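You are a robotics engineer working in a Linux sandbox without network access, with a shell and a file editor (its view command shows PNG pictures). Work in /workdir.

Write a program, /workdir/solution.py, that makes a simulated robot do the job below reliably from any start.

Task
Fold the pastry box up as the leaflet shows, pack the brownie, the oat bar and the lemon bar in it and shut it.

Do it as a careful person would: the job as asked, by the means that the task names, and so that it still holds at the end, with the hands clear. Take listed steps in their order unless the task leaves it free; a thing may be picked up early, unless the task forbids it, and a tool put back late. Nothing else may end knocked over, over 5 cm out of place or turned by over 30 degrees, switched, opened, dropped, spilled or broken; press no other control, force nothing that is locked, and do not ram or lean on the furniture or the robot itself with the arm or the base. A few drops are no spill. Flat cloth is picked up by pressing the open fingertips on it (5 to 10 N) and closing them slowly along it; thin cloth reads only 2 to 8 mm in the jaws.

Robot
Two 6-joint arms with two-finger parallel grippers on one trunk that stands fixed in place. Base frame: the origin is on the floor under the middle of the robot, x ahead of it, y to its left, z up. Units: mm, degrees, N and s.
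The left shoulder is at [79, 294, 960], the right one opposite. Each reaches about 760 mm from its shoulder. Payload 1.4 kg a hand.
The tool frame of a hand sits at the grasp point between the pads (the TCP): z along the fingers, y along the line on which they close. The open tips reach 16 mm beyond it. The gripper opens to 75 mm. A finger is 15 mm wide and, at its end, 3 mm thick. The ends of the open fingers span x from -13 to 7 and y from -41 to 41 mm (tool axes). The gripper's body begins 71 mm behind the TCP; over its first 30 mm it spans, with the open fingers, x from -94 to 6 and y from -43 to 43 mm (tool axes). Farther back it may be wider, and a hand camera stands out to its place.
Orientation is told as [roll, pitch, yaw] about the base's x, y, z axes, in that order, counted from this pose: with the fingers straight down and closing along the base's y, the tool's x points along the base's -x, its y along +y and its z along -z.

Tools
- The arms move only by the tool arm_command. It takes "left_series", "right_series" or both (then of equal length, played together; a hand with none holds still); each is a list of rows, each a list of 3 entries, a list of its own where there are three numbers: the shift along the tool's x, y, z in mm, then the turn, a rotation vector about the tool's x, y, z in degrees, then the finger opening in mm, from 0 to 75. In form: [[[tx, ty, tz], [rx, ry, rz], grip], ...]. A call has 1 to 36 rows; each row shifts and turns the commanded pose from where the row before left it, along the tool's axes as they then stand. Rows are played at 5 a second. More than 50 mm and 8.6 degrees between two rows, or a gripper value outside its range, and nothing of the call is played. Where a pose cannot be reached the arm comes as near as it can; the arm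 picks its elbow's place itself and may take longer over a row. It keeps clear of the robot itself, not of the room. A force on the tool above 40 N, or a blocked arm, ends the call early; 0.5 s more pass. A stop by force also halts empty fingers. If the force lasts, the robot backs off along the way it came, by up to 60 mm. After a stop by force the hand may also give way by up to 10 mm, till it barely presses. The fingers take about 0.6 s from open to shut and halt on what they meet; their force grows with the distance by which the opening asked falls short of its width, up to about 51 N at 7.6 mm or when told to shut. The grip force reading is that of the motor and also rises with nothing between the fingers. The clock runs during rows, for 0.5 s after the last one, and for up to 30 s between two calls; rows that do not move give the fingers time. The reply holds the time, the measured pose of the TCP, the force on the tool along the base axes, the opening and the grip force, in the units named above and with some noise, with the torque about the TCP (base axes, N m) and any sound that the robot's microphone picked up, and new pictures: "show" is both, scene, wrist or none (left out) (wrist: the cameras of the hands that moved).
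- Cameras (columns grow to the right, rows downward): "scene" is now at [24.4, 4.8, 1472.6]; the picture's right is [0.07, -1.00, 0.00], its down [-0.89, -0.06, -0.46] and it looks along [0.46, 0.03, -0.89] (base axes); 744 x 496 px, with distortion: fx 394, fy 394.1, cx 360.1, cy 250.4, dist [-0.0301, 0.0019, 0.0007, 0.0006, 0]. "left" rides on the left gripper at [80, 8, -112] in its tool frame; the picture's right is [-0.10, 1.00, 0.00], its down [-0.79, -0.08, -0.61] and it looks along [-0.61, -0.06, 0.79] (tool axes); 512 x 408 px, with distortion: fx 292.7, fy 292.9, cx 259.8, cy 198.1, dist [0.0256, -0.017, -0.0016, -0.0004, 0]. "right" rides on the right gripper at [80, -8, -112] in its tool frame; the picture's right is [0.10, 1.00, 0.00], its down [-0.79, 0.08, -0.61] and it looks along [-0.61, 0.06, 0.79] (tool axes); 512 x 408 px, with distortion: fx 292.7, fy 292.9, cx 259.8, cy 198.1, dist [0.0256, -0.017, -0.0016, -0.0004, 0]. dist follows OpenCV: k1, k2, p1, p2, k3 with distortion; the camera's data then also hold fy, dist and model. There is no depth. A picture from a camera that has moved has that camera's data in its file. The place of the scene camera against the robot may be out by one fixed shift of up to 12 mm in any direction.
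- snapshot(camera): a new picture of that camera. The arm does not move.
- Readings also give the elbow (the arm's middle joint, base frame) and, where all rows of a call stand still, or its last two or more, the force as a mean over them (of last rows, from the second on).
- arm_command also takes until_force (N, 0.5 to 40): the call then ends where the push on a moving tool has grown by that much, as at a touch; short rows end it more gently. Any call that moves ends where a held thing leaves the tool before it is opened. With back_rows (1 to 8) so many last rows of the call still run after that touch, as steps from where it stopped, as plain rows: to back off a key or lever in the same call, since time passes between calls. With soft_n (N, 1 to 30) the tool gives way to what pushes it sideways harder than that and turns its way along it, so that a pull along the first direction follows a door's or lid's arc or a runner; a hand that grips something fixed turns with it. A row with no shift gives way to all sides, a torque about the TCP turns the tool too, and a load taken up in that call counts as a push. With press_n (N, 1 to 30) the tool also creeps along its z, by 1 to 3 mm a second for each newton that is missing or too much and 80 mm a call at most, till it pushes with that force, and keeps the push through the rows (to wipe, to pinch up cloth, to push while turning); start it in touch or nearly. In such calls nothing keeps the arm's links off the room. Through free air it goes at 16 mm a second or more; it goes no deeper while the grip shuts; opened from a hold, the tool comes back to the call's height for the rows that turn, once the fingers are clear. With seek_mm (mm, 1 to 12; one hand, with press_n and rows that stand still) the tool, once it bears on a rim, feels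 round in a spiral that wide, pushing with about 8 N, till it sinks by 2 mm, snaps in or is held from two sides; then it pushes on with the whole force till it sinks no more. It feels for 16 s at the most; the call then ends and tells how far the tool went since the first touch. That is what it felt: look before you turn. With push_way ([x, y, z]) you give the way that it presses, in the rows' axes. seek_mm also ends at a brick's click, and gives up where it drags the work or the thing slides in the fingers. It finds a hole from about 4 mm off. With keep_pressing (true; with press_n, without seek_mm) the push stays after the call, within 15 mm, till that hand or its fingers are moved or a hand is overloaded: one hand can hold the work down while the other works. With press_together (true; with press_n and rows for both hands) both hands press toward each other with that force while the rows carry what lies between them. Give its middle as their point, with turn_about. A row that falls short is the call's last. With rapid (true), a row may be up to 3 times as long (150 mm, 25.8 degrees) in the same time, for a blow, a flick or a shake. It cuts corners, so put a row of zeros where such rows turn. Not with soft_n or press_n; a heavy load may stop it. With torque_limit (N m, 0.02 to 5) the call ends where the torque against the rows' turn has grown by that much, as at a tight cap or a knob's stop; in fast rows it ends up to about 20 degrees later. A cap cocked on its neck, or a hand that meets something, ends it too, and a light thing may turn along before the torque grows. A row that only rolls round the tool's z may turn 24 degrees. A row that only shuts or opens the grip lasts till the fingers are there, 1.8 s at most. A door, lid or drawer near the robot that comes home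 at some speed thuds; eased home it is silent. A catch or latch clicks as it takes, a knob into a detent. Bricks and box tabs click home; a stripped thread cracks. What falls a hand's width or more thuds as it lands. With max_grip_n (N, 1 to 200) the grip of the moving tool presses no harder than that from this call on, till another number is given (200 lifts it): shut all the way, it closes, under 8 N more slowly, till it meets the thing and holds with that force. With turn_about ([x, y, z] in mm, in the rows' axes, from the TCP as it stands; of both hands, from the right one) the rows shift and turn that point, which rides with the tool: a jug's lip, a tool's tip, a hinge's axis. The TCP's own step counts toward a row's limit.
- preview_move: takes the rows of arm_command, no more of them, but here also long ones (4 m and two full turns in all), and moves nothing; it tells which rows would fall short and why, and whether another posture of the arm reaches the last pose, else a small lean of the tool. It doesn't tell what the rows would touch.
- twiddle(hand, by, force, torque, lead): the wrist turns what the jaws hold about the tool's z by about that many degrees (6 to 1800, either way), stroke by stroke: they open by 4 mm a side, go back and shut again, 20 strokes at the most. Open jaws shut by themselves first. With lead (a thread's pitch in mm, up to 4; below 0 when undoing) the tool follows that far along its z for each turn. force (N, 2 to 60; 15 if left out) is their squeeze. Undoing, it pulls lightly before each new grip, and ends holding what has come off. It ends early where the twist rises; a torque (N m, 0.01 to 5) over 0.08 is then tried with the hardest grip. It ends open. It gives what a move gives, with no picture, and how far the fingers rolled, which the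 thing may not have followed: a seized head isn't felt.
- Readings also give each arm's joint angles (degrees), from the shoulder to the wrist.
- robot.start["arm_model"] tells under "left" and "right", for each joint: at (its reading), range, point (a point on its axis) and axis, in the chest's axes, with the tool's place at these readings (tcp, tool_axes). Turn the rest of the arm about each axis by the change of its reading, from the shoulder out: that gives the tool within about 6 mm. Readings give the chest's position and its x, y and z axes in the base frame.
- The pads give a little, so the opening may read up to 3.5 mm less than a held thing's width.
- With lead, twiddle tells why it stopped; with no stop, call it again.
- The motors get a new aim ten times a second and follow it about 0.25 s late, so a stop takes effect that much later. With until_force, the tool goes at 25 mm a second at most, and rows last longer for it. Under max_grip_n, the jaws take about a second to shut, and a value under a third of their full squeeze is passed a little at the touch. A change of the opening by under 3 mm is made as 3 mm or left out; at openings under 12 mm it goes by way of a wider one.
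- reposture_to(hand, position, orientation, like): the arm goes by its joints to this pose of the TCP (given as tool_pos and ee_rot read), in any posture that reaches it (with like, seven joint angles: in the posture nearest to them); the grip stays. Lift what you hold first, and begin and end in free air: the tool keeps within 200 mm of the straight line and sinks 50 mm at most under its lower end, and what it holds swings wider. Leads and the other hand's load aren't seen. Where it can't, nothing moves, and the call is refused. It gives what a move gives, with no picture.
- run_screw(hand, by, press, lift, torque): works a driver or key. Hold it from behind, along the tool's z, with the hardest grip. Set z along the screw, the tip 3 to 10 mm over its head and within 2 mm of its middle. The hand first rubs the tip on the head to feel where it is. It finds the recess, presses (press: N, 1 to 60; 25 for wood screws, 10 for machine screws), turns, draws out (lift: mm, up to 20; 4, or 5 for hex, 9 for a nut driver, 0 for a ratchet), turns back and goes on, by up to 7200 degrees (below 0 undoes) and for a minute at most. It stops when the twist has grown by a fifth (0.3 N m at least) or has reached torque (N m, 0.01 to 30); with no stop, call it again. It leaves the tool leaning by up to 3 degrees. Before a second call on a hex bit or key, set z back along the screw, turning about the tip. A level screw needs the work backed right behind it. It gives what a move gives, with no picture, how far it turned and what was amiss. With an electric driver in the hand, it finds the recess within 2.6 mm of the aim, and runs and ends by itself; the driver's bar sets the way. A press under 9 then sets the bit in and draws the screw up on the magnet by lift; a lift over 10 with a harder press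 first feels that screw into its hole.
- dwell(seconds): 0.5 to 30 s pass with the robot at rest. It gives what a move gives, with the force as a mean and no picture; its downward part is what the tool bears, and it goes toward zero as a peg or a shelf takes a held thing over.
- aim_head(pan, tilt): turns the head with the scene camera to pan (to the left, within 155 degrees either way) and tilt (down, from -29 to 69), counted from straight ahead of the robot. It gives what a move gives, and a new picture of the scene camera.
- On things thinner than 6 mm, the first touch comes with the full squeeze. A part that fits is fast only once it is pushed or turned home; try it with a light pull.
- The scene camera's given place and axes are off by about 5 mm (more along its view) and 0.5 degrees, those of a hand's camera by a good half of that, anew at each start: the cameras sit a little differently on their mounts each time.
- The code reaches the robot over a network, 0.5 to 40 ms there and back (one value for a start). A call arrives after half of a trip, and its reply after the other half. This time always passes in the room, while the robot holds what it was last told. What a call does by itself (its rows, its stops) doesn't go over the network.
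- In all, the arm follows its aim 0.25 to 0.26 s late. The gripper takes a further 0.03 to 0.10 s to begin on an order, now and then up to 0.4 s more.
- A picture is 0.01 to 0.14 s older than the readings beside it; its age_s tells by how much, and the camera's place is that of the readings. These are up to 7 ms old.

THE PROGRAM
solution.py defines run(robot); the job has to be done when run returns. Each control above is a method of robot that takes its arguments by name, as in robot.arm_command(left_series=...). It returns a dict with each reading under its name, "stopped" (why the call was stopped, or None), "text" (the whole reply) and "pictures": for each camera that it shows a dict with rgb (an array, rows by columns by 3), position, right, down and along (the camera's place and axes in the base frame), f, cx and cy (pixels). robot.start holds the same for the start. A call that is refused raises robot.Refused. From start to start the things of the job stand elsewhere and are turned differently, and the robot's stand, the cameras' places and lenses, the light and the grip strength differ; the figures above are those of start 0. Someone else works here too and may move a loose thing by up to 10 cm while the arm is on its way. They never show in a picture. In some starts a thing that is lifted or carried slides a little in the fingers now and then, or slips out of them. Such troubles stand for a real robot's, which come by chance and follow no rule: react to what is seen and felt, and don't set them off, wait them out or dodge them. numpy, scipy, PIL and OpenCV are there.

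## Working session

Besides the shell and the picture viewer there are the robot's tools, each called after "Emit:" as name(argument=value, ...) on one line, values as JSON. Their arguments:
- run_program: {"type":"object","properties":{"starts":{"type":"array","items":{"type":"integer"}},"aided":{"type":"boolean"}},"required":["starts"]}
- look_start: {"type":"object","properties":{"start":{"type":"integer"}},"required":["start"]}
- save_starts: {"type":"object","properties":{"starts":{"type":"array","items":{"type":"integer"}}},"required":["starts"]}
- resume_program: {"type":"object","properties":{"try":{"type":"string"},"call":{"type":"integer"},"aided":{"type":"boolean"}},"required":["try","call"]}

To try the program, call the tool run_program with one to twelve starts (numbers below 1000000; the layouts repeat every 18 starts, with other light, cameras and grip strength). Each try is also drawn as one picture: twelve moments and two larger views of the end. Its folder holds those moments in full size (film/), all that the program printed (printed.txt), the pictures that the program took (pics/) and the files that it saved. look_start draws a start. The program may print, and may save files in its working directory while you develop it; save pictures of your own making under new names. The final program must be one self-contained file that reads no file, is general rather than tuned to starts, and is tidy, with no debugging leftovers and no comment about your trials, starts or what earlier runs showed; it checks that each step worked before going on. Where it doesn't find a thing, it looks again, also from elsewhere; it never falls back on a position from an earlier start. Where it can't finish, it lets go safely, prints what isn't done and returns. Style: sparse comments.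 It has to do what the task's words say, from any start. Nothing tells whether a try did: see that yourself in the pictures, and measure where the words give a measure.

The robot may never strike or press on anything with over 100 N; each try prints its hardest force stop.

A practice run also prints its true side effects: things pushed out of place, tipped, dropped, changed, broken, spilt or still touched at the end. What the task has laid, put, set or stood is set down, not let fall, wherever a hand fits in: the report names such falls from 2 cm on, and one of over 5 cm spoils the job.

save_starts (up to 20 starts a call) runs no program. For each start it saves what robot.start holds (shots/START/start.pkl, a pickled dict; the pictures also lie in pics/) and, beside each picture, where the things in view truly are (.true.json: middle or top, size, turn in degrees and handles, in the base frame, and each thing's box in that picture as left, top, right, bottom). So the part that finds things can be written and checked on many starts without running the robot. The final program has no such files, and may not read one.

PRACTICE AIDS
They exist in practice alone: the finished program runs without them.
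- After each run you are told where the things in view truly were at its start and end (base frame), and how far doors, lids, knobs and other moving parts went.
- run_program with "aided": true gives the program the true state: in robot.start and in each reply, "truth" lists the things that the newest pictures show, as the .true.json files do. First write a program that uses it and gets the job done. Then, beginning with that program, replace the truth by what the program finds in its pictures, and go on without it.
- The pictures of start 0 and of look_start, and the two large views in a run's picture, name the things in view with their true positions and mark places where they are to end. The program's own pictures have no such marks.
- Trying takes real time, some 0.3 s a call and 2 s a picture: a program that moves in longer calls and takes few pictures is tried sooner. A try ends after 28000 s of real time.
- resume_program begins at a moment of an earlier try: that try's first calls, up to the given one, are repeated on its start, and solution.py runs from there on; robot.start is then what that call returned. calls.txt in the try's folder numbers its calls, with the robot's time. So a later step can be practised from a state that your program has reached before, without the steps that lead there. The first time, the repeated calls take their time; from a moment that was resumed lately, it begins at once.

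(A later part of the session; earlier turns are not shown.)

Emit:
run_program(starts=[0,3,9,5], aided=true)

```text
start 0: the program ran to its end; ended at 1507 s after 640 calls; force stops 0; side effects: none; picture: runs/089_start0/film.png
truly, at the start (base frame, mm): pastry box middle [336.0, 138.0, 741.0], turned 28.0 degrees; brownie middle [632.0, -76.0, 752.0], turned -35.0 degrees; pastry box inside top [336.0, 139.0, 743.0], turned 28.0 degrees; oat bar middle [499.0, -116.0, 751.0], turned -102.0 degrees; lemon bar middle [603.0, 98.0, 750.0], turned 63.0 degrees; pastry box back wall middle [279.0, 248.0, 741.0], turned to -0.0 degrees (shut 90.0, open 0.0); pastry box right side middle [442.0, 193.0, 741.0], turned to 0.0 degrees (shut 90.0, open 0.0); pastry box right back ear middle [385.0, 301.0, 741.0], turned to 0.0 degrees (shut 90.0, open 0.0); pastry box left side middle [231.0, 82.0, 741.0], turned to 0.0 degrees (shut 90.0, open 0.0); pastry box left back ear middle [174.0, 191.0, 741.0], turned to 0.0 degrees (shut 90.0, open 0.0); pastry box front wall middle [394.0, 27.0, 741.0], turned to -0.0 degrees (shut 90.0, open 0.0); pastry box lid middle [224.0, 353.0, 741.0], turned to 0.0 degrees (shut 90.0, open 0.0); pastry box right front ear middle [499.0, 84.0, 741.0], turned to -0.0 degrees (shut 90.0, open 0.0); pastry box right lid wing middle [318.0, 407.0, 741.0], turned to 0.0 degrees (shut 90.0, open 0.0); pastry box wall top middle [408.0, 0.0, 741.0], turned to -0.0 degrees (shut 90.0, open 0.0); pastry box left front ear middle [288.0, -26.0, 741.0], turned to -0.0 degrees (shut 90.0, open 0.0)
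truly, at the end (base frame, mm): pastry box middle [502.0, 97.0, 741.0], turned 38.0 degrees; pastry box inside top [501.0, 98.0, 743.0], turned 38.0 degrees; oat bar middle [499.0, -116.0, 751.0], turned -102.0 degrees; lemon bar middle [579.0, -160.0, 750.0], turned 3.0 degrees; pastry box wall top middle [559.0, 23.0, 797.0], turned to 89.2 degrees (shut 90.0, open 0.0); pastry box left front ear middle [509.0, -15.0, 769.0], turned to 89.6 degrees (shut 90.0, open 0.0); pastry box inner wall middle [556.0, 26.0, 769.0], turned to 90.0 degrees (shut 90.0, open 0.0); pastry box front wall middle [561.0, 20.0, 769.0], turned to 89.5 degrees (shut 90.0, open 0.0); pastry box right front ear middle [608.0, 61.0, 769.0], turned to 89.6 degrees (shut 90.0, open 0.0); pastry box left side middle [429.0, 41.0, 769.0], turned to 89.2 degrees (shut 90.0, open 0.0); pastry box right side middle [574.0, 153.0, 769.0], turned to 89.2 degrees (shut 90.0, open 0.0); pastry box left back ear middle [395.0, 133.0, 769.0], turned to 90.0 degrees (shut 90.0, open 0.0); pastry box lid middle [376.0, 261.0, 838.0], turned to 7.7 degrees (shut 90.0, open 0.0); pastry box right lid wing middle [461.0, 329.0, 841.0], turned to 0.7 degrees (shut 90.0, open 0.0); pastry box right back ear middle [493.0, 210.0, 769.0], turned to 86.7 degrees (shut 90.0, open 0.0); pastry box back wall middle [429.0, 191.0, 758.0], turned to 36.5 degrees (shut 90.0, open 0.0)
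truly, parts that move: pastry box back wall turns from 90 (shut) to 0 (open) degrees: -0 at the start, -2.8 to 37.3 on the way, 36.5 at the end; pastry box right side turns from 90 (shut) to 0 (open) degrees: 0 at the start, 0 to 149.8 on the way, 89.2 at the end; pastry box right back ear turns from 90 (shut) to 0 (open) degrees: 0 at the start, -35.1 to 146.6 on the way, 86.7 at the end; pastry box left side turns from 90 (shut) to 0 (open) degrees: 0 at the start, 0 to 148.8 on the way, 89.2 at the end; pastry box left back ear turns from 90 (shut) to 0 (open) degrees: 0 at the start, -31 to 152 on the way, 90 at the end; pastry box front wall turns from 90 (shut) to 0 (open) degrees: -0 at the start, -0.1 to 92.2 on the way, 89.5 at the end; pastry box lid turns from 90 (shut) to 0 (open) degrees: 0 at the start, -1.4 to 22.1 on the way, 7.7 at the end; pastry box right front ear turns from 90 (shut) to 0 (open) degrees: -0 at the start, -34.6 to 151.4 on the way, 89.6 at the end

start 3: the program ran to its end; ended at 624 s after 223 calls; force stops 0; side effects: bake brownie is still touched; picture: runs/089_start3/film.png
truly, at the start (base frame, mm): pastry box middle [392.0, 137.0, 741.0], turned 23.0 degrees; brownie middle [585.0, 1.0, 752.0], turned 2.0 degrees; pastry box inside top [392.0, 138.0, 743.0], turned 23.0 degrees; oat bar middle [650.0, 108.0, 751.0], turned 114.0 degrees; lemon bar middle [565.0, -116.0, 750.0], turned 11.0 degrees; pastry box back wall middle [344.0, 251.0, 741.0], turned to -0.0 degrees (shut 90.0, open 0.0); pastry box left back ear middle [235.0, 203.0, 741.0], turned to 0.0 degrees (shut 90.0, open 0.0); pastry box left side middle [282.0, 90.0, 741.0], turned to 0.0 degrees (shut 90.0, open 0.0); pastry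 box left front ear middle [330.0, -23.0, 741.0], turned to -0.0 degrees (shut 90.0, open 0.0); pastry box right back ear middle [455.0, 296.0, 741.0], turned to 0.0 degrees (shut 90.0, open 0.0); pastry box lid middle [298.0, 361.0, 741.0], turned to 0.0 degrees (shut 90.0, open 0.0); pastry box right side middle [502.0, 183.0, 741.0], turned to 0.0 degrees (shut 90.0, open 0.0); pastry box left lid wing middle [196.0, 322.0, 741.0], turned to 0.0 degrees (shut 90.0, open 0.0); pastry box right lid wing middle [397.0, 406.0, 741.0], turned to 0.0 degrees (shut 90.0, open 0.0); pastry box front wall middle [440.0, 22.0, 741.0], turned to -0.0 degrees (shut 90.0, open 0.0); pastry box wall top middle [452.0, -7.0, 741.0], turned to -0.0 degrees (shut 90.0, open 0.0)
truly, at the end (base frame, mm): pastry box middle [391.0, 138.0, 742.0], turned 22.0 degrees; brownie middle [585.0, 10.0, 752.0], turned 6.0 degrees; pastry box inside top [391.0, 139.0, 743.0], turned 22.0 degrees; oat bar middle [650.0, 108.0, 751.0], turned 114.0 degrees; lemon bar middle [565.0, -116.0, 750.0], turned 11.0 degrees; pastry box right front ear middle [530.0, 62.0, 769.0], turned to -15.3 degrees (shut 90.0, open 0.0); pastry box inner wall middle [461.0, -34.0, 742.0], turned to -0.0 degrees (shut 90.0, open 0.0); pastry box wall top middle [449.0, -6.0, 742.0], turned to -0.0 degrees (shut 90.0, open 0.0); pastry box front wall middle [438.0, 22.0, 742.0], turned to 0.0 degrees (shut 90.0, open 0.0); pastry box back wall middle [345.0, 253.0, 742.0], turned to -0.0 degrees (shut 90.0, open 0.0); pastry box left front ear middle [332.0, -18.0, 758.0], turned to 0.0 degrees (shut 90.0, open 0.0); pastry box left back ear middle [240.0, 209.0, 758.0], turned to 0.3 degrees (shut 90.0, open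 0.0); takeaway cup middle [824.0, 209.0, 796.0], turned -45.0 degrees; pastry box left side middle [286.0, 95.0, 758.0], turned to 36.0 degrees (shut 90.0, open 0.0); lid middle [825.0, 210.0, 856.0], turned -45.0 degrees; takeaway cup middle [909.0, 124.0, 796.0], turned 35.0 degrees
truly, parts that move: pastry box back wall turns from 90 (shut) to 0 (open) degrees: -0 at the start, -0 to 0.1 on the way, -0 at the end; pastry box left back ear turns from 90 (shut) to 0 (open) degrees: 0 at the start, 0 to 0.3 on the way, 0.3 at the end; pastry box left side turns from 90 (shut) to 0 (open) degrees: 0 at the start, 0 to 65.2 on the way, 36 at the end; pastry box left front ear turns from 90 (shut) to 0 (open) degrees: -0 at the start, -0 to -0 on the way, 0 at the end; pastry box right back ear turns from 90 (shut) to 0 (open) degrees: 0 at the start, -33.3 to 0 on the way, -15.6 at the end; pastry box lid turns from 90 (shut) to 0 (open) degrees: 0 at the start, 0 to 0 on the way, 0 at the end; pastry box right side turns from 90 (shut) to 0 (open) degrees: 0 at the start, 0 to 149.4 on the way, 88.1 at the end; pastry box left lid wing turns from 90 (shut) to 0 (open) degrees: 0 at the start, 0 to 0.6 on the way, 0.6 at the end

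start 9: the program ran to its end; ended at 488 s after 205 calls; force stops 4, the hardest at 50 N; side effects: bake box back is still touched; bake box left front ear is still touched; picture: runs/089_start9/film.png
truly, at the start (base frame, mm): pastry box middle [325.0, 56.0, 741.0], turned 44.0 degrees; brownie middle [555.0, -131.0, 752.0], turned -48.0 degrees; pastry box inside top [324.0, 57.0, 743.0], turned 44.0 degrees; oat bar middle [572.0, 9.0, 751.0], turned -74.0 degrees; lemon bar middle [681.0, 84.0, 750.0], turned 59.0 degrees; pastry box left front ear middle [325.0, -115.0, 741.0], turned to -0.0 degrees (shut 90.0, open 0.0); pastry box back wall middle [238.0, 145.0, 741.0], turned to -0.0 degrees (shut 90.0, open 0.0); pastry box right side middle [410.0, 139.0, 741.0], turned to 0.0 degrees (shut 90.0, open 0.0); pastry box right back ear middle [325.0, 227.0, 741.0], turned to 0.0 degrees (shut 90.0, open 0.0); pastry box left side middle [239.0, -27.0, 741.0], turned to -0.0 degrees (shut 90.0, open 0.0); pastry box front wall middle [411.0, -33.0, 741.0], turned to -0.0 degrees (shut 90.0, open 0.0); pastry box wall top middle [433.0, -55.0, 741.0], turned to -0.0 degrees (shut 90.0, open 0.0); pastry box inner wall middle [454.0, -77.0, 741.0], turned to -0.0 degrees (shut 90.0, open 0.0); pastry box lid middle [155.0, 231.0, 741.0], turned to 0.0 degrees (shut 90.0, open 0.0); pastry box right front ear middle [496.0, 51.0, 741.0], turned to -0.0 degrees (shut 90.0, open 0.0); pastry box right lid wing middle [231.0, 309.0, 741.0], turned to 0.0 degrees (shut 90.0, open 0.0)
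truly, at the end (base frame, mm): pastry box middle [326.0, 59.0, 742.0], turned 44.0 degrees; brownie middle [555.0, -131.0, 752.0], turned -48.0 degrees; pastry box inside top [325.0, 60.0, 744.0], turned 44.0 degrees; oat bar middle [536.0, -217.0, 751.0], turned -43.0 degrees; lemon bar middle [681.0, 84.0, 750.0], turned 59.0 degrees; pastry box left front ear middle [327.0, -112.0, 742.0], turned to -0.0 degrees (shut 90.0, open 0.0); pastry box right back ear middle [313.0, 215.0, 769.0], turned to -14.1 degrees (shut 90.0, open 0.0); pastry box back wall middle [240.0, 147.0, 742.0], turned to -0.1 degrees (shut 90.0, open 0.0); pastry box right side middle [393.0, 123.0, 769.0], turned to 87.9 degrees (shut 90.0, open 0.0); pastry box left side middle [241.0, -25.0, 742.0], turned to -2.5 degrees (shut 90.0, open 0.0); pastry box front wall middle [413.0, -30.0, 742.0], turned to 0.3 degrees (shut 90.0, open 0.0); pastry box wall top middle [435.0, -52.0, 742.0], turned to -0.0 degrees (shut 90.0, open 0.0); pastry box inner wall middle [456.0, -74.0, 742.0], turned to -0.0 degrees (shut 90.0, open 0.0); pastry box right front ear middle [483.0, 41.0, 769.0], turned to -13.8 degrees (shut 90.0, open 0.0); box leaflet middle [541.0, 371.0, 873.0], turned -41.0 degrees
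truly, parts that move: pastry box left front ear turns from 90 (shut) to 0 (open) degrees: -0 at the start, -0.1 to 0.2 on the way, -0 at the end; pastry box back wall turns from 90 (shut) to 0 (open) degrees: -0 at the start, -0.3 to 0.2 on the way, -0.1 at the end; pastry box right side turns from 90 (shut) to 0 (open) degrees: 0 at the start, 0 to 148.7 on the way, 87.9 at the end; pastry box right back ear turns from 90 (shut) to 0 (open) degrees: 0 at the start, -30.5 to 0 on the way, -14.1 at the end; pastry box left side turns from 90 (shut) to 0 (open) degrees: -0 at the start, -4.8 to 1.6 on the way, -2.5 at the end; pastry box front wall turns from 90 (shut) to 0 (open) degrees: -0 at the start, -0 to 0.4 on the way, 0.3 at the end; pastry box wall top turns from 90 (shut) to 0 (open) degrees: -0 at the start, -0 to -0 on the way, -0 at the end; pastry box inner wall turns from 90 (shut) to 0 (open) degrees: -0 at the start, -0 to -0 on the way, -0 at the end

start 5: the program ran to its end; ended at 1228 s after 546 calls; force stops 0; side effects: bake box is still touched; picture: runs/089_start5/film.png
truly, at the start (base frame, mm): pastry box middle [338.0, 203.0, 741.0], turned 52.0 degrees; brownie middle [517.0, -143.0, 752.0], turned 51.0 degrees; pastry box inside top [337.0, 204.0, 743.0], turned 52.0 degrees; oat bar middle [440.0, -74.0, 751.0], turned -170.0 degrees; lemon bar middle [626.0, 72.0, 750.0], turned 83.0 degrees; pastry box back wall middle [240.0, 279.0, 741.0], turned to -0.0 degrees (shut 90.0, open 0.0); pastry box right side middle [411.0, 297.0, 741.0], turned to 0.0 degrees (shut 90.0, open 0.0); pastry box left side middle [265.0, 108.0, 741.0], turned to 0.0 degrees (shut 90.0, open 0.0); pastry box right back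 ear middle [313.0, 372.0, 741.0], turned to 0.0 degrees (shut 90.0, open 0.0); pastry box front wall middle [436.0, 127.0, 741.0], turned to -0.0 degrees (shut 90.0, open 0.0); pastry box left back ear middle [168.0, 183.0, 741.0], turned to 0.0 degrees (shut 90.0, open 0.0); pastry box wall top middle [461.0, 108.0, 741.0], turned to -0.0 degrees (shut 90.0, open 0.0); pastry box right front ear middle [508.0, 222.0, 741.0], turned to -0.0 degrees (shut 90.0, open 0.0); pastry box left front ear middle [362.0, 34.0, 741.0], turned to -0.0 degrees (shut 90.0, open 0.0); pastry box lid middle [145.0, 351.0, 741.0], turned to 0.0 degrees (shut 90.0, open 0.0); pastry box inner wall middle [485.0, 90.0, 741.0], turned to -0.0 degrees (shut 90.0, open 0.0)
truly, at the end (base frame, mm): pastry box middle [355.0, 81.0, 741.0], turned 24.0 degrees; brownie middle [517.0, -143.0, 752.0], turned 51.0 degrees; pastry box inside top [354.0, 82.0, 743.0], turned 24.0 degrees; oat bar middle [531.0, -240.0, 751.0], turned -134.0 degrees; lemon bar middle [612.0, -125.0, 750.0], turned 19.0 degrees; pastry box inner wall middle [429.0, -86.0, 754.0], turned to 27.8 degrees (shut 90.0, open 0.0); pastry box right side middle [441.0, 119.0, 769.0], turned to 83.4 degrees (shut 90.0, open 0.0); pastry box right back ear middle [376.0, 192.0, 772.0], turned to 89.8 degrees (shut 90.0, open 0.0); pastry box wall top middle [418.0, -61.0, 742.0], turned to 0.2 degrees (shut 90.0, open 0.0); pastry box front wall middle [406.0, -33.0, 742.0], turned to 0.0 degrees (shut 90.0, open 0.0); pastry box back wall middle [304.0, 194.0, 741.0], turned to 0.0 degrees (shut 90.0, open 0.0); pastry box left front ear middle [332.0, -32.0, 773.0], turned to 89.3 degrees (shut 90.0, open 0.0); pastry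 box right front ear middle [453.0, 21.0, 772.0], turned to 88.4 degrees (shut 90.0, open 0.0); pastry box left back ear middle [256.0, 138.0, 773.0], turned to 89.9 degrees (shut 90.0, open 0.0); pastry box left side middle [267.0, 41.0, 769.0], turned to 81.3 degrees (shut 90.0, open 0.0); pastry box lid middle [255.0, 303.0, 742.0], turned to -0.0 degrees (shut 90.0, open 0.0)
truly, parts that move: pastry box back wall turns from 90 (shut) to 0 (open) degrees: -0 at the start, -1.7 to 2 on the way, 0 at the end; pastry box right side turns from 90 (shut) to 0 (open) degrees: 0 at the start, 0 to 149.9 on the way, 83.4 at the end; pastry box left side turns from 90 (shut) to 0 (open) degrees: 0 at the start, 0 to 148.6 on the way, 81.3 at the end; pastry box right back ear turns from 90 (shut) to 0 (open) degrees: 0 at the start, -35.7 to 151.9 on the way, 89.8 at the end; pastry box front wall turns from 90 (shut) to 0 (open) degrees: -0 at the start, -0.1 to 1 on the way, 0 at the end; pastry box left back ear turns from 90 (shut) to 0 (open) degrees: 0 at the start, -30.1 to 151.7 on the way, 89.9 at the end; pastry box wall top turns from 90 (shut) to 0 (open) degrees: -0 at the start, -0.6 to 1.2 on the way, 0.2 at the end; pastry box right front ear turns from 90 (shut) to 0 (open) degrees: -0 at the start, -35.3 to 151.1 on the way, 88.4 at the end
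```

```bash
cd /workdir; ls runs | tail -8; cat pr.sh; wc -l src/*; ./pr.sh 089_start0 | cut -c1-220 | tail -120
```

```text
088_start0
088_start3
088_start4
088_start9
089_start0
089_start3
089_start5
089_start9
#!/bin/bash
# pr.sh run [from] [to]: compact log
awk -v a=${2:-0} -v b=${3:-99999} '{ if (match($0,/\[[0-9]+\]/)) n=substr($0,RSTART+1,RLENGTH-2)+0; if (n>=a && n<=b) print }' runs/$1*/full.txt | grep -v "cake \|clamped 2\.\|turned 2\.\|left the tool\|wall 8\.[6-8]" | sed -E 's/observe \([^)]*\)/obs/; s/ +/ /g' | cut -c1-170
   179 src/a_math.py
   116 src/b_arm.py
   194 src/c_box.py
    83 src/d_view.py
   273 src/e_find.py
   370 src/f_rig.py
   280 src/g_survey.py
   205 src/h_cakes.py
   316 src/i_plan.py
   284 src/j_tray.py
   242 src/k_lid.py
    83 src/l_run.py
  2625 total
[31] obs 245/246 err [-4.3 -3.2 -0.7]
[31] calibrated left 8 9 0.7
[54] obs 269/276 err [-4.3 -3.3 -0.7]
[54] calibrated right 8 8 0.5
[55] Pinch far side left [ 0. -1. 58.] 25.0
[67] pinched 31.0 False 47.2
[73] obs 344/347 far side 10>9 (9) err [ 9.4 -0.9 -0.8]
[73] Pinch far side left [ 0. -1. 58.] 25.0
[92] pinched 58.0 True 49.9
[100] obs 351/354 far side 36>36 (38) err [10.1 -1.4 -0.8]
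[100] Fold far side left [ 0. -1. 0.] 25.0
[107] squeezed 3.5
[118] obs 247/272 far side 85>86 (88) err [ 9.6 -0.5 0.1]
[118] Pinch near side left [ 0. 1. 58.] 5.7
[134] pinched 35.0 False 45.6
[140] obs 312/328 near side 13>13 (11) err [ 9.8 -1.2 -0.1]
[140] Pinch near side left [-30. 1. 58.] 6.8
[159] pinched 58.0 True 49.5
[167] obs 297/341 near side 38>38 (39) err [ 9.4 -1.3 -0.1]
[167] place 5 15 12.1 2 (357.9 191.3 0 y63.3)
[167] carry lemon bar right (618.6 98.1 0 y62.0) (586.4 -158.6 0 y15.9) [-15.7 -1.6 5. ] 50.0
[169] close lemon bar (611.7 98.0 0 y61.4) [-6.9 -0.1 0. ] 0.8 1.0 true [603. 98.] 63.0
[171] gripped 39.4 4.1
[174] lowered 39.4
[176] slide 43 (357.9 191.3 0 y63.3) 12.5
[194] rubbed {left=9.2 right=1.8} {left=2.1 right=-3.1}
[199] obs 211/230 err [ 9.6 -0.7 -0.4]
[199] slide 15 (357.9 191.3 0 y63.3) 13.8
[211] rubbed {left=5.7 right=3.5} {left=0.1 right=-2.5}
[216] obs 216/219 err [ 9.4 -1.4 -0.4]
[230] obs 234/252 err [ 9.4 -1.1 -0.3]
[230] calibrated left 11 12 0.6
[245] obs 227/251 err [ 8.9 -2.7 -0. ]
[245] calibrated right 13 9 0.6
[262] obs 224/251 err [ 8.8 -2.6 0. ]
[262] calibrated right 14 10 0.7
[262] Fold near side left [ 0. 1. -24.] 10.7
[265] sure 0.1 0.0 22 31
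[266] sure by hand 92 99
[271] squeezed 3.5
[286] obs 417/429 near side 85>86 (88) err [ 9.8 -1.1 -0.1]
[286] Pinch inner left [-10. -1. 58.] 8.7
[305] pinched 58.0 True 49.1
[313] obs 354/358 inner 30>29 (28) err [10.3 -1.1 -0. ]
[313] Pinch inner left [-10. -1. 58.] 9.3
[330] pinched 49.0 True 42.1
 [337] HELD left 6.7 0.6 q [ 9.3 13.2 98.3 72.4 89.4 -0.2] dq [ 1.3 0.2 -0.4 0.1 0.2 1.7] tip [323.7 254.8 930.7] chest 1 167.0 F [-0.4, 0.1, -0.4]
[339] obs 347/355 inner 42>43 (45) err [ 9.2 -1. -0.1]
[339] Ear far front ear left [ -1. -12. 90. 0.] 9.2
[357] obs 339/341 far front ear 50>50 (49) err [ 8.8 -0.7 -0.3]
[357] Ear far front ear left [ 1. 0. 152. 0.] 9.5
[375] obs 315/323 far front ear 89>89 (90) err [ 9.3 -0.2 -0.2]
[375] Ear near front ear right [ 1. -12. 152. 0.] 9.7
[395] obs 425/438 near front ear 89>89 (90) err [ 9.5 -0.6 -0.1]
[395] Ear far back ear left [ -1. 0. 147. 0.] 9.8
[412] obs 344/361 far back ear 86>86 (87) err [ 9.2 -0.4 -0.2]
[412] place 2 10 9.7 1 (387.0 130.4 0 y29.0)
[412] slide 31 (387.0 130.4 0 y29.0) 13.8
[426] rubbed {left=4.4 right=7.6} {left=0.1 right=-0.4}
[432] obs 307/353 err [ 8.9 -0.4 -0.7]
[432] slide 8 (387.0 130.4 0 y29.0) 15.0
[445] rubbed {left=6.5 right=7.9} {left=-1.0 right=-0.1}
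[450] obs 290/333 err [ 8.7 -0.5 -0.2]
[450] Ear near back ear left [ 1. 0. 90. 0.] 9.9
[469] obs 387/433 near back ear 50>50 (50) err [ 9.7 -0.4 -0.3]
[469] Ear near back ear right [ -1. -12. 152. 14.] 8.8
[487] obs 393/444 near back ear 89>89 (89) err [ 9.8 0. -0.4]
[487] place 3 9 25.0 13 (327.6 103.3 0 y15.4)
[487] slide 28 (327.6 103.3 0 y15.4) 15.0
[499] rubbed {left=1.8 right=7.7} {left=-4.0 right=-7.0}
[505] obs 302/353 err [ 9.1 -0.9 -0.4]
[505] Lift front wall right [0. 1. 0.] 25.0
[513] squeezed 2.3
[525] obs 304/371 front 41>47 (48) err [ 9.2 -1. -0.5]
[525] Lock inner wall right [60. 1. 18.] 25.0
[535] pressed (12, 26) 25.7 
[538] pressed (20, 6) 9.8 
[539] pressed (28, 19) 19.1 
[540] pressed (20, 6) 9.8 
 [541] heard click, click
[541] pressed (29, 14) 14.0 click, click
[542] pressed (0, 24) 25.0 click, click
[550] obs 367/391 err [ 9.2 -1. -0.9]
[550] Seat front wall left [ 0. -90. 0.] 25.0
[555] seated 6.4
[560] obs 454/477 err [ 9.6 -2.3 -0.8]
[560] place 3 6 24.7 22 (502.6 92.5 0 y38.8)
[560] drag right 40 40 (502.6 92.5 0 y38.8)
[569] obs 398/401 err [ 9.6 -2. -0.5]
[569] Raise back wall left [ 0. -1. 0.] 18.3
[573] wall 9.0
[587] obs 424/533 back 34>37 (37) lid 7>8 (8) err [ 9.8 -1.9 -0.3]
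[587] Wing near wing left [ 24. 0. 150.] 13.3
[591] wall 9.0
[608] obs 563/600 near wing 85>84 (82) back 37>36 (37) err [10. -2.1 0. ]
[608] Seat front wall right [-30. 90. -12.] 9.9
[613] seated 11.6
[615] TROUBLE missed the top of the front wall
[617] obs 468/497 err [10.1 -2.1 0.1]
[617] Seat front wall right [-30. 90. -12.] 9.9
[621] seated 12.6
[623] TROUBLE missed the top of the front wall
[625] obs 473/497 err [10.2 -2.1 0.1]
[625] Seat front wall right [-30. 90. -12.] 10.2
[629] seated 12.3
[631] TROUBLE missed the top of the front wall
[633] obs 471/497 err [ 9.2 -2. 0.2]
[633] Seat front wall right [-30. 90. -12.] 10.2
[637] seated 13.1
[639] TROUBLE missed the top of the front wall
GAVE UP enough
final {'front': 90, 'top': 89, 'inner': 90, 'back': 36, 'lid': 8, 'flap': -1, 'near side': 89, 'near front ear': 90, 'near back ear': 90, 'near wing': 82, 'far side': 89,
```

```bash
cd /workdir; cat src/c_box.py src/j_tray.py
```

```text
# ---------------------------------------------------------------- the box
# The box frame stands on the table under the base's middle, with y toward the lid.

def mirrored(half):
    return half + [(-x, y) for x, y in half[::-1]]


class Panel:
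    """A panel in its own frame: x along its crease, y out over it, z = 0 in the middle of the card."""

    def __init__(self, parent, at, facing, outline):
        self.parent = parent
        self.seat = move(*at, 0 if parent else CARD / 2) @ turn(Z, facing)
        outline = np.array(outline, np.float32)
        if cv2.contourArea(outline, oriented=True) < 0:
            outline = outline[::-1].copy()
        self.outline = np.c_[outline, np.zeros(len(outline))]
        self.low, self.high = self.outline.min(0) - Z * CARD / 2, self.outline.max(0) + Z * CARD / 2
        self.reach = self.high[1]
        hull = cv2.convexHull(outline)[:, 0].astype(float)
        self.normals = unit(np.roll(hull, -1, 0) - hull)[:, ::-1] * (1, -1)
        self.limits = (hull * self.normals).sum(1)

    def holds(self, P):
        return (P[..., :2] @ self.normals.T <= self.limits).all(-1)


def all_panels():
    panels = {
        'base': Panel(None, (0, 0), 0, mirrored([(91.3, -96.7), (91.3, 96.7)])),
        'front': Panel('base', (0, -96.7), 180, mirrored([(92.8, 0), (92.8, 55.3)])),
        'top': Panel('front', (0, 55.3), 0, mirrored([(88.5, 0), (88.5, 6.5)])),
        'inner': Panel('top', (0, 6.5), 0, mirrored([(88.5, 0), (85.7, 53.5), (70, 53.5), (68, 56.5), (36, 56.5), (34, 53.5)])),
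        'back': Panel('base', (0, 96.7), 0, mirrored([(91.5, 0), (91.5, 55.2)])),
        'lid': Panel('back', (0, 55.2), 0, mirrored([(86.8, 0), (86.8, 182.1)])),
        'flap': Panel('lid', (0, 182.1), 0, mirrored([(82.8, 0), (71.2, 47.6)]))}
    for name, s in (('near', -1), ('far', 1)):
        panels[name + ' side'] = Panel('base', (s * 91.3, 0), -90 * s, mirrored([(93.5, 0), (93.5, 55.3)]))
        for ear, t, end in (('front', s, 59.9), ('back', -s, 58.2)):
            corners = [(3.2, 0), (53.3, 0), (53.3, 38.5), (44, end), (3.2, end)]
            panels[f'{name} {ear} ear'] = Panel(name + ' side', (t * 93.5, 0), -90 * t, [(-t * x, y) for x, y in corners])
        corners = [(3.1, 0), (8.4, 11.8), (18.3, 24), (35.5, 36.2), (57.6, 47.4), (158.1, 47.4), (176.5, 0)]
        panels[name + ' wing'] = Panel('lid', (s * 86.8, 0), -90 * s, [(-s * x, y) for x, y in corners])
    return panels


PANELS = all_panels()
NAMES = list(PANELS)


def tipped(tilt):
    """The tray tipped over its front edge."""
    return move(0, -98.2, 0) @ turn(X, tilt) @ move(0, 98.2, 0)


def unfold(angles):
    """Each panel's pose in the box frame."""
    poses = {None: tipped(angles.get('tilt', 0))}
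    for name, panel in PANELS.items():
        poses[name] = poses[panel.parent] @ panel.seat @ turn(X, angles.get(name, 0))
    del poses[None]
    return poses


SIDES = ('far side', 'near side')
EARS = ('far front ear', 'near front ear', 'far back ear', 'near back ear')
FRONT_PANELS = ('front', 'top', 'inner', *EARS[:2])
WALLS = FRONT_PANELS + SIDES + EARS[2:]
WINGS = ('near wing', 'far wing')
LID_PANELS = ('lid', 'flap', *WINGS)


def locked(angles):
    return angles.get('top', 0) == 90


def hinge(angles, name):
    return unfold({**angles, name: 0})[name]


def with_children(names):
    family = set(names)
    for name, panel in PANELS.items():
        if panel.parent in family:
            family.add(name)
    return family


class Marks:
    """Points on panels, each with the direction across the edge or line that it lies on."""

    def __init__(self, segments, spacing=4):
        rows = []
        for name, a, b in segments:
            way = unit(np.subtract(b, a, dtype=float))
            for t in np.arange(2.5, math.dist(a, b) - 2.4, spacing):
                rows.append((NAMES.index(name), *(a + t * way), 0, 1, way[1], -way[0], 0, 0, 0, 0, 1, 0))
        rows = np.array(rows)
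        self.panel, self.local = rows[:, 0].astype(int), rows[:, 1:].reshape(-1, 3, 4)

    def placed(self, angles, pick=slice(None)):
        """The points, their directions and their panels' normals, in the box frame."""
        poses = np.array(list(unfold(angles).values()))
        return np.einsum('nij,nkj->kni', poses[self.panel[pick], :3], self.local[pick])


EDGES = Marks([(name, a[:2], b[:2]) for name, p in PANELS.items() for a, b in zip(p.outline, np.roll(p.outline, -1, 0))])


def blank_lines():
    """Slots, slits and creases, each in the frame of the panel that has to lie flat for it to show as a dark line."""
    flat = unfold({})
    for end, s in (('near', -1), ('far', 1)):
        for name, x0, y0, x1, y1 in (
                ('base', 36, -90, 70, -90), ('front', 0, -96.8, 88, -96.8), ('back', 0, 96.7, 88, 96.7), ('lid', 0, 151.9, 84, 151.9),
                ('flap', 0, 334, 80, 334), (end + ' side', 91.3, -85, 91.3, 85), (end + ' wing', 86.8, 165, 86.8, 325),
                (end + ' front ear', 93.6, -97, 93.6, -149), (end + ' front ear', 98, -93.5, 143, -93.5),
                (end + ' back ear', 93.2, 97, 93.2, 147), (end + ' back ear', 98, 93.4, 143, 93.4)):
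            yield name, *apply(inv(flat[name]), [(s * x0, y0, 0), (s * x1, y1, 0)])[:, :2]


LINES = Marks(blank_lines())


def lying(angles):
    return set(NAMES) - with_children(name for name, angle in angles.items() if abs(angle) > 3)


def surface(angles, spacing=25):
    """Points all over the card, in the box frame."""
    points = [EDGES.placed(angles, slice(None, None, spacing // 4))[0]]
    for name, T in unfold(angles).items():
        panel = PANELS[name]
        grid = lattice(*(np.arange(a + 2, b, 1.6 * spacing) for a, b in zip(panel.low[:2], panel.high)))
        points.append(apply(T, np.vstack([panel.outline, grid[panel.holds(grid)]])))
    return np.vstack(points)


def card_distance(eye, rays, angles):
    """How far along each ray from eye (box frame) it first meets the card."""
    first = np.full(len(rays), np.inf)
    for name, T in unfold(angles).items():
        start, way = apply(inv(T), eye), rays @ T[:3, :3]
        for face in (CARD / 2, -CARD / 2):
            t = (face - start[2]) / np.where(abs(way[:, 2]) < 1e-9, 1e-9, way[:, 2])
            hit = (t > 0) & PANELS[name].holds(start + t[:, None] * way)
            first = np.where(hit, np.minimum(first, t), first)
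    return first


CAKES = {'brownie': vec(55, 55, 24), 'oat bar': vec(85, 45, 22), 'lemon bar': vec(70, 45, 21)}


# ---------------------------------------------------------------- the room

class Block:
    def __init__(self, T, low, high):
        self.T, self.into, self.low, self.high = T, inv(T), np.array(low, float), np.array(high, float)

    def distance(self, P):
        """Signed distance of points from the block."""
        beyond = abs(apply(self.into, P) - (self.high + self.low) / 2) - (self.high - self.low) / 2
        x, y, z = np.moveaxis(beyond, -1, 0)
        deepest = np.maximum(np.maximum(x, y), z)
        return np.where(deepest < 0, deepest, np.sqrt(np.maximum(x, 0) ** 2 + np.maximum(y, 0) ** 2 + np.maximum(z, 0) ** 2))

    def hides(self, eye, P, rim=0):
        start = apply(self.into, eye)
        way = apply(self.into, P) - start + 1e-9
        a, b = (self.low - rim - start) / way, (self.high + rim - start) / way
        return np.minimum(a, b).max(-1).clip(0) < np.maximum(a, b).min(-1).clip(None, 1)


CHEST = Block(np.eye(4), (-100, -382, 797), (169, 382, 862))
NECK = Block(np.eye(4), (-70, -60, 860), (65, 60, 1600))
SHOULDERS = {side: Block(frame(shoulder_of(side)), (-48, -48, -100), (48, 48, 90)) for side in SIDE}
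TABLE_SIZE = vec(1100, 700)
LEAFLET_SIZE, LEAFLET_LEAN = vec(420, 316), 33


def furniture(table):
    """What stands round the table, whose frame has x along its near edge to the right and y away from that edge."""
    half = TABLE_SIZE[0] / 2
    return [Block(table, (half, -2000, -700), (half + 500, 2000, 1500)),
            Block(table, (-half - 900, -2000, -700), (-half - 20, 2000, 330)),
            Block(table, (-half, 470, -100), (half, 1000, 150))]


def leaflet_block(foot):
    return Block(foot @ turn(X, 90 - LEAFLET_LEAN), (-LEAFLET_SIZE[0] / 2, 0, -150), (LEAFLET_SIZE[0] / 2, LEAFLET_SIZE[1], 0))


def cake_block(name, T):
    return Block(T, CAKES[name] * (-0.5, -0.5, 0), CAKES[name] * (0.5, 0.5, 1))
# ---------------------------------------------------------------- folding the tray
# Card springs back: a crease keeps about 0.63 of what it was bent beyond its first 11 degrees.

def kept(angle):
    return max(0.63 * (angle - 11), 0)


def on_panel(along, angle, r, n=0):
    """In a crease's frame: the point r out on its panel and n over it."""
    return vec(along, r * cosd(angle) - n * sind(angle), r * sind(angle) + n * cosd(angle))


WIDTH = {'far side': 55.3, 'near side': 55.3, 'inner': 53.5}
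SPAN = {'far side': 60, 'near side': 60, 'inner': 20}


class Pinch(Step):
    """Takes a lying panel between crease and edge and rolls it up as far as the grip lasts."""

    def __init__(self, angles, name):
        self.name, self.start, self.crease = name, angles.get(name, 0), hinge(angles, name)
        self.after, self.root = {**angles, name: 36}, np.interp(self.start, (8, 18), (1, -2))
        self.above = 30 + 40 * sind(self.start)
        options = combinations(np.linspace(-SPAN[name], SPAN[name], 5), (1, -1), (40, 48, 58))
        along, flip, top = options.T[..., None]
        lean = top * (0, 0, 0.5, 1)
        self.sketch(options, abs(along) / 20 + (58 - top) / 2, back_off(self.pose(along, flip, lean, 62), (self.above, 0, 0, 0)), 62,
                    {**angles, name: self.start + lean}, with_children([name]))

    def pose(self, along, flip, lean, opening):
        return self.crease @ jaws(on_panel(along, lean, self.root, CARD / 2), lean - np.degrees(2.7 / opening), opening, flip)

    def do(self, job, side, along, flip, top):
        width, press = WIDTH[self.name] * cosd(self.start) - self.root, -22 * Z

        def pose(lean, opening=width):
            return job.box @ self.pose(along, flip, lean, opening)

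        job.approach(side, pose(0, width + 7), width + 7, self.above)
        job.go(side, pose(0, width + 7), force=ramp(press, 5, 2))
        job.go(side, pose(0, width + vec(4, 0, 0, 0, 0, 0)), width - 7, press, max_grip_n=14)
        if self.start > 8 and job.squeeze(side) < 8:
            job.go(side, pose(0, np.full(6, width - 4)), width - 16, press)
        lean, top, rate = 0, min(top, round(78 - self.start)), 0.25 if self.start < 10 else 0.5
        while lean < top and job.squeeze(side) > 2.5:
            leans = np.arange(lean, min(top, lean + 4) + 0.01, rate)[1:] if lean else np.arange(1.0, 8)
            job.go(side, pose(leans), force=press, point=TIP + (inner_tip(width, flip) - TIP) * np.minimum(leans / 3, 1)[:, None])
            lean = leans[-1]
        held = job.squeeze(side) > 2.5
        job.note('pinched', lean, held, job.opening(side))
        job.angles[self.name] = max(self.start, kept(self.start + lean - (0 if held else 4)))
        if held:
            job.wait(4)
            leans = np.arange(lean, 0.45 * lean, -3)
            job.go(side, pose(leans), force=press, point=inner_tip(width, flip))
            lean = leans[-1]
        job.go(side, up(vec(0, 3, 3, 3, 3)) @ pose(lean), [job.hands[side].grip] * 2 + [width + 10])
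        job.withdraw(side, 35)
        return {self.name: 2 if held else 4}


def squeeze_pose(crease, along, flip, opening, height=CARD / 2):
    return crease @ jaws(vec(along, -1.5, height), 0, opening, flip)


def squeeze_up(job, side, name, along, flip):
    """Shuts the jaws on a propped panel, which stands it upright between them."""
    crease = job.box @ hinge(job.angles, name)
    wide = min(71, WIDTH[name] * cosd(job.angles[name]) + 9)
    job.approach(side, squeeze_pose(crease, along, flip, wide), wide + 3, 30 + 35 * sind(job.angles[name]))
    job.go(side, squeeze_pose(crease, along, flip, wide), force=ramp(-18 * Z, 4), point=inner_tip(wide, flip))
    openings = np.r_[np.linspace(wide, 3, int(wide / 3.2) + 2), 3, 3]
    press = -Z * np.interp(openings, (20, 35), (10, 18))[:, None]
    job.go(side, squeeze_pose(crease, along, flip, openings), openings, press, inner_tip(openings, flip), max_grip_n=30)
    job.note('squeezed', job.opening(side))
    if 7 < job.opening(side) < 32:
        job.set_grip(side, 0, 4, max_grip_n=200)
    if job.opening(side) > 9:
        job.angles[name] = 22
        raise Failed(f'the {name} did not stand up')
    job.angles[name] = kept(90)


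def bend(job, side, path, name, force=None):
    """Clamps a panel, takes it along the path and holds it there: a crease needs some seconds to take its set."""
    job.go(side, path[0], [0] * 4, max_grip_n=200)
    job.note('clamped', job.opening(side))
    if not 0.8 < job.opening(side) < 7:
        raise Failed(f'missed the {name}')
    job.busy[side] = path
    job.go(side, path, force=force)
    job.wait(8)
    job.note('turned', job.opening(side))
    if job.opening(side) < 0.8:
        raise Failed(f'the {name} slipped out')


class Fold(Step):
    """Takes a propped side by its faces and bends it well past upright."""
    TOP = 152

    def __init__(self, angles, name):
        self.name, self.crease = name, hinge(angles, name)
        self.after = {**angles, **dict.fromkeys(with_children([name]), -14), name: 85}  # the ears end up bent outward
        options = combinations(np.linspace(-60, 60, 5), (1, -1), (0, -12, 12, -24, 24, -36, 36))
        along, flip, skew = options.T[..., None]
        poses = join(back_off(squeeze_pose(self.crease, along, flip, vec(64, 64, 3)), (50, 0, 0)),
                     back_off(self.pose(along, flip, skew, vec(88, 120, self.TOP)), vec(54 / cosd(skew[:, 0]), 0, 0)))
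        self.sketch(options, abs(along) / 20 + abs(skew) / 4, poses, (64, 64, 3, 30, 3, 3),
                    {**angles, name: vec(35, 35, 90, 88, 120, self.TOP)}, with_children([name]))

    def pose(self, along, flip, skew, angle):
        return self.crease @ turn(X, angle) @ by_faces(along, 15, -90, flip, skew)

    def do(self, job, side, along, flip, skew):
        def pose(angle):
            return up(np.interp(angle, (90, 130), (0, 4))) @ job.box @ self.pose(along, flip, skew, angle)

        squeeze_up(job, side, self.name, along, flip)
        job.wait(3)
        # The jaws would lift the blank if they slid up the loaded card, so they open for the higher grip.
        openings, heights = through([(3, 1.5), (48, 1.5), (48, 15), (6, 15)], (6, 3, 9))
        job.go(side, squeeze_pose(job.box @ self.crease, along, flip, openings, heights), openings, max_grip_n=200)
        job.go(side, job.box @ self.pose(along, flip, skew * np.linspace(0, 1, 7), 90), 6)
        bend(job, side, pose(np.linspace(90, self.TOP, 16)), self.name)
        job.go(side, pose(np.linspace(self.TOP, 88, 12)))
        job.angles = self.after
        job.set_grip(side, 30)
        job.withdraw(side, 54 / cosd(skew))
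        return {self.name: 2}


def outward(name):
    """Along a flap's crease, +1 or -1: toward an ear's top or a wing's front end."""
    return np.sign(PANELS[name].outline[:, 0].mean())


class Ear(Step):
    """Takes an ear by its faces from above and turns it in, in two strokes if the wrist can't do it in one."""

    def __init__(self, angles, name):
        self.name, self.before, self.side = name, dict(angles), PANELS[name].parent
        self.start, self.after = angles.get(name, 0), {**angles, name: 88}
        self.helper = Finger(angles, (0, -50, 50), (30, -20, 70, -65, 125, -125, 185, 240))
        options = combinations((1, -1), (0, 12, -12, 24, -24), (152, 147) if self.start > 20 else (152, 147, 110, 90, 70), (0, 14))
        flip, skew, top, lead = options.T[..., None]
        turned = self.start + lead + (top - self.start - lead) * (0, 0, 0.5, 1)
        self.sketch(options, abs(skew) / 4 + (152 - top) / 4 + 6 * (top < 130) + lead / 3,
                    back_off(self.pose(flip, skew, turned), (30, 0, 0, 0)), (34, 34, 3, 3), self.folds(turned), [name, self.side])

    def folds(self, angle):
        lean = self.before[self.side]
        return {**self.before, self.name: angle, self.side: np.interp(angle - self.start, (0, 20), (lean, min(lean, 83)))}

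    def pose(self, flip, skew, angle):
        s = outward(self.name)
        return unfold(self.folds(angle))[self.name] @ by_faces(40.5 * s, 45, 90 + 90 * s, flip, skew)

    def do(self, job, side, flip, skew, top, lead):
        angles = np.linspace(self.start + lead, top, int((top - self.start) / 6) + 2)
        path = job.box @ self.pose(flip, skew, angles)
        job.approach(side, path[0], 36)
        bend(job, side, path, self.name)
        job.angles[self.name] = max(kept(top), self.start)
        job.go(side, path[angles > kept(top) - 2][::-1])
        job.set_grip(side, 24)
        job.withdraw(side, 32)
        return {self.name: 2}


class Lift(Step):
    """Takes the propped inner wall by its faces and raises the front wall with it."""
    name = 'front wall'

    def __init__(self, angles):
        self.helper, self.after = Finger(angles, (0, -45, 45), (50, 70, 25, 0)), {**angles, 'front': 41, 'top': 0, 'inner': 32}
        options = combinations((0, 20, -20), (1, -1), (0, 14, -14, 28, -28))
        along, flip, skew = options.T[..., None]
        poses = join(back_off(squeeze_pose(hinge({}, 'inner'), along, flip, vec(60, 60)), (50, 0)),
                     back_off(self.pose(along, flip, skew, vec(0, 90, 45)), (0, 0, 35)))
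        shape = {**angles, 'front': vec(0, 0, 0, 90, 45), 'top': vec(0, 0, 45, 0, 10), 'inner': vec(35, 35, 45, 0, 35)}
        self.sketch(options, abs(along) / 10 + abs(skew) / 4, poses, (60, 60, 3, 3, 40), shape, FRONT_PANELS)

    def pose(self, along, flip, skew, angle, r=35):
        return unfold({'front': angle, 'top': (90 - angle) / 2, 'inner': (90 - angle) / 2})['inner'] @ by_faces(along, r, -90, flip, skew)

    def do(self, job, side, along, flip, skew):
        def pose(angle):
            return job.box @ self.pose(along, flip, skew, angle)

        squeeze_up(job, side, 'inner', along, flip)
        job.go(side, job.box @ self.pose(along, flip, skew * vec(0, 0, 0.2, 0.5, 0.8, 1), 0, vec(3, 8, 15, 22, 29, 35)), 6)
        angles = np.linspace(0, 90, 21)
        pull = 2.5 * vec(0, sind(angles), cosd(angles)) * np.minimum(angles / 20, 1)[:, None]
        bend(job, side, pose(angles), 'inner wall', pull @ job.box[:3, :3].T)
        job.go(side, pose(np.linspace(90, 45, 9)))
        job.angles = self.after
        job.set_grip(side, 40)
        job.withdraw(side, 35)
        return {'front': 8}


class Lock(Step):
    """Turns the inner wall over the ears with open jaws and presses its tabs home with the palm."""
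    name, bearing = 'inner wall', vec(0, -93, 0)
    PALM = vec(-94, 0, -64)
    # The inner fingertip's distance from the base's middle and its height, then lean, opening, share of the skew and rows.
    SWEEP = np.array([(190, 78, 0, 45, 0, 0), (100, 88, 0, 45, 0, 11), (80, 86, -12, 58, 0, 5), (66, 78, -25, 58, 0, 5),
                      (60, 66, -25, 48, 0, 5), (58, 56, -18, 43, 0, 5), (57, 49, -12.4, 42, 0, 5), (60, 38, -9, 38.5, 0.23, 7),
                      (66, 30, -3.6, 32, 0.64, 7), (72, 26, 0, 26, 1, 7)])

    def __init__(self, angles):
        self.helper = Finger(angles, (0, -45, 45), (50, 70, 25, 125))
        self.after = {**angles, **dict.fromkeys(WALLS, 90), 'grips': 3}
        options = combinations((45, 60, 72), (1, -1), (22, 18))
        along, flip, skew = options.T[..., None]
        shape = {**angles, 'front': vec(41, 41, 90, 90), 'top': vec(0, 0, 20, 80), 'inner': vec(32, 32, 60, 95)}
        self.sketch(options, (along - 45) / 8 + (22 - skew), self.pose(along, flip, skew, *self.SWEEP[[0, 0, 3, 9], :5].T),
                    (45, 45, 58, 26), shape, FRONT_PANELS)

    def pose(self, along, flip, skew, y, z, lean, opening, share):
        return FRONT @ jaws(vec(along * flip, y, z - 2.1 * (22 - skew) * share), lean, opening, flip, skew * share)

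    def do(self, job, side, along, flip, skew):
        keys = through(self.SWEEP[:, :5], self.SWEEP[1:, 5].astype(int))
        path = job.box @ self.pose(along, flip, skew, *keys)
        job.fly(side, path[0], 45)
        job.make_sure(side)
        job.busy[side] = None
        job.go(side, path, keys[3], ramp(job.box[:3, :3] @ vec(0, 1.5, -2), 12, len(path) - 12))
        job.angles.update(front=51, top=31, inner=70)
        job.heard = ''

        def press(*keys):
            force, opening = through(keys, 8)
            width = np.maximum(opening, 9.5)
            job.go(side, job.box @ self.pose(along, flip, skew, 98.3 - width, 24, 0, width, 1), opening, -force[:, None] * Z, self.PALM)
            job.note('pressed', keys[-1], job.opening(side), job.heard)

        press((0, 26), (12, 26))
        self.helper.leave(job, OTHER[side])
        force, opening = 12, 26
        for attempt in range(7):
            try:
                press((force, opening), (20, opening / 2 + 3), (20, 6))
                force, opening = min(28 + attempt, 33), 19 if attempt % 3 == 0 else 14
                press((20, 6), (force, opening), (force, opening))
            except Stopped:
                force, opening = 5, job.opening(side)
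            if job.heard.count('click') >= 2:
                job.angles = self.after
                break
        press((force, opening), (0, opening), (0, 24 if locked(job.angles) else 45))
        job.go(side, up(vec(5, 15, 30, 45)) @ job.hands[side].aim)
        del job.busy[side]
        return {} if locked(job.angles) else {'front': 15}


class Seat(Step):
    """Presses the front wall's top home with a fingertip: its tabs creep out a little at each grip."""
    name, bearing = 'front wall', vec(0, -93, 0)

    def __init__(self, angles):
        self.after = {**angles, 'grips': 0}
        options = combinations((0, 30, -30), (90, -90, 55, -55, 125, -125), (0, 12, -12, 24, -24))
        along, yaw, lean = options.T[..., None]
        self.sketch(options, abs(along) / 15 + abs(abs(yaw) - 90) / 10 + abs(lean) / 4, back_off(self.pose(along, yaw, lean), (25, 0)),
                    (0, 0), dict(angles), FRONT_PANELS)

    def pose(self, along, yaw, lean):
        return move(along, -92, 58.5) @ attitude(yaw, 0, lean) @ frame(-TIP)

    def do(self, job, side, *option):
        T = job.box @ self.pose(*option)
        job.approach(side, T, 0, 25)
        job.go(side, T, force=ramp(-28 * Z, 8, 10))
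        sunk = origin(T)[2] - origin(job.pose(side))[2]
        job.note('seated', sunk)
        job.go(side, T, force=ramp(-28 * Z, 5)[::-1] + 5 * Z)
        job.withdraw(side, 25)
        if sunk > 9:
            raise Failed('missed the top of the front wall')
        job.angles = self.after
        return {}
```

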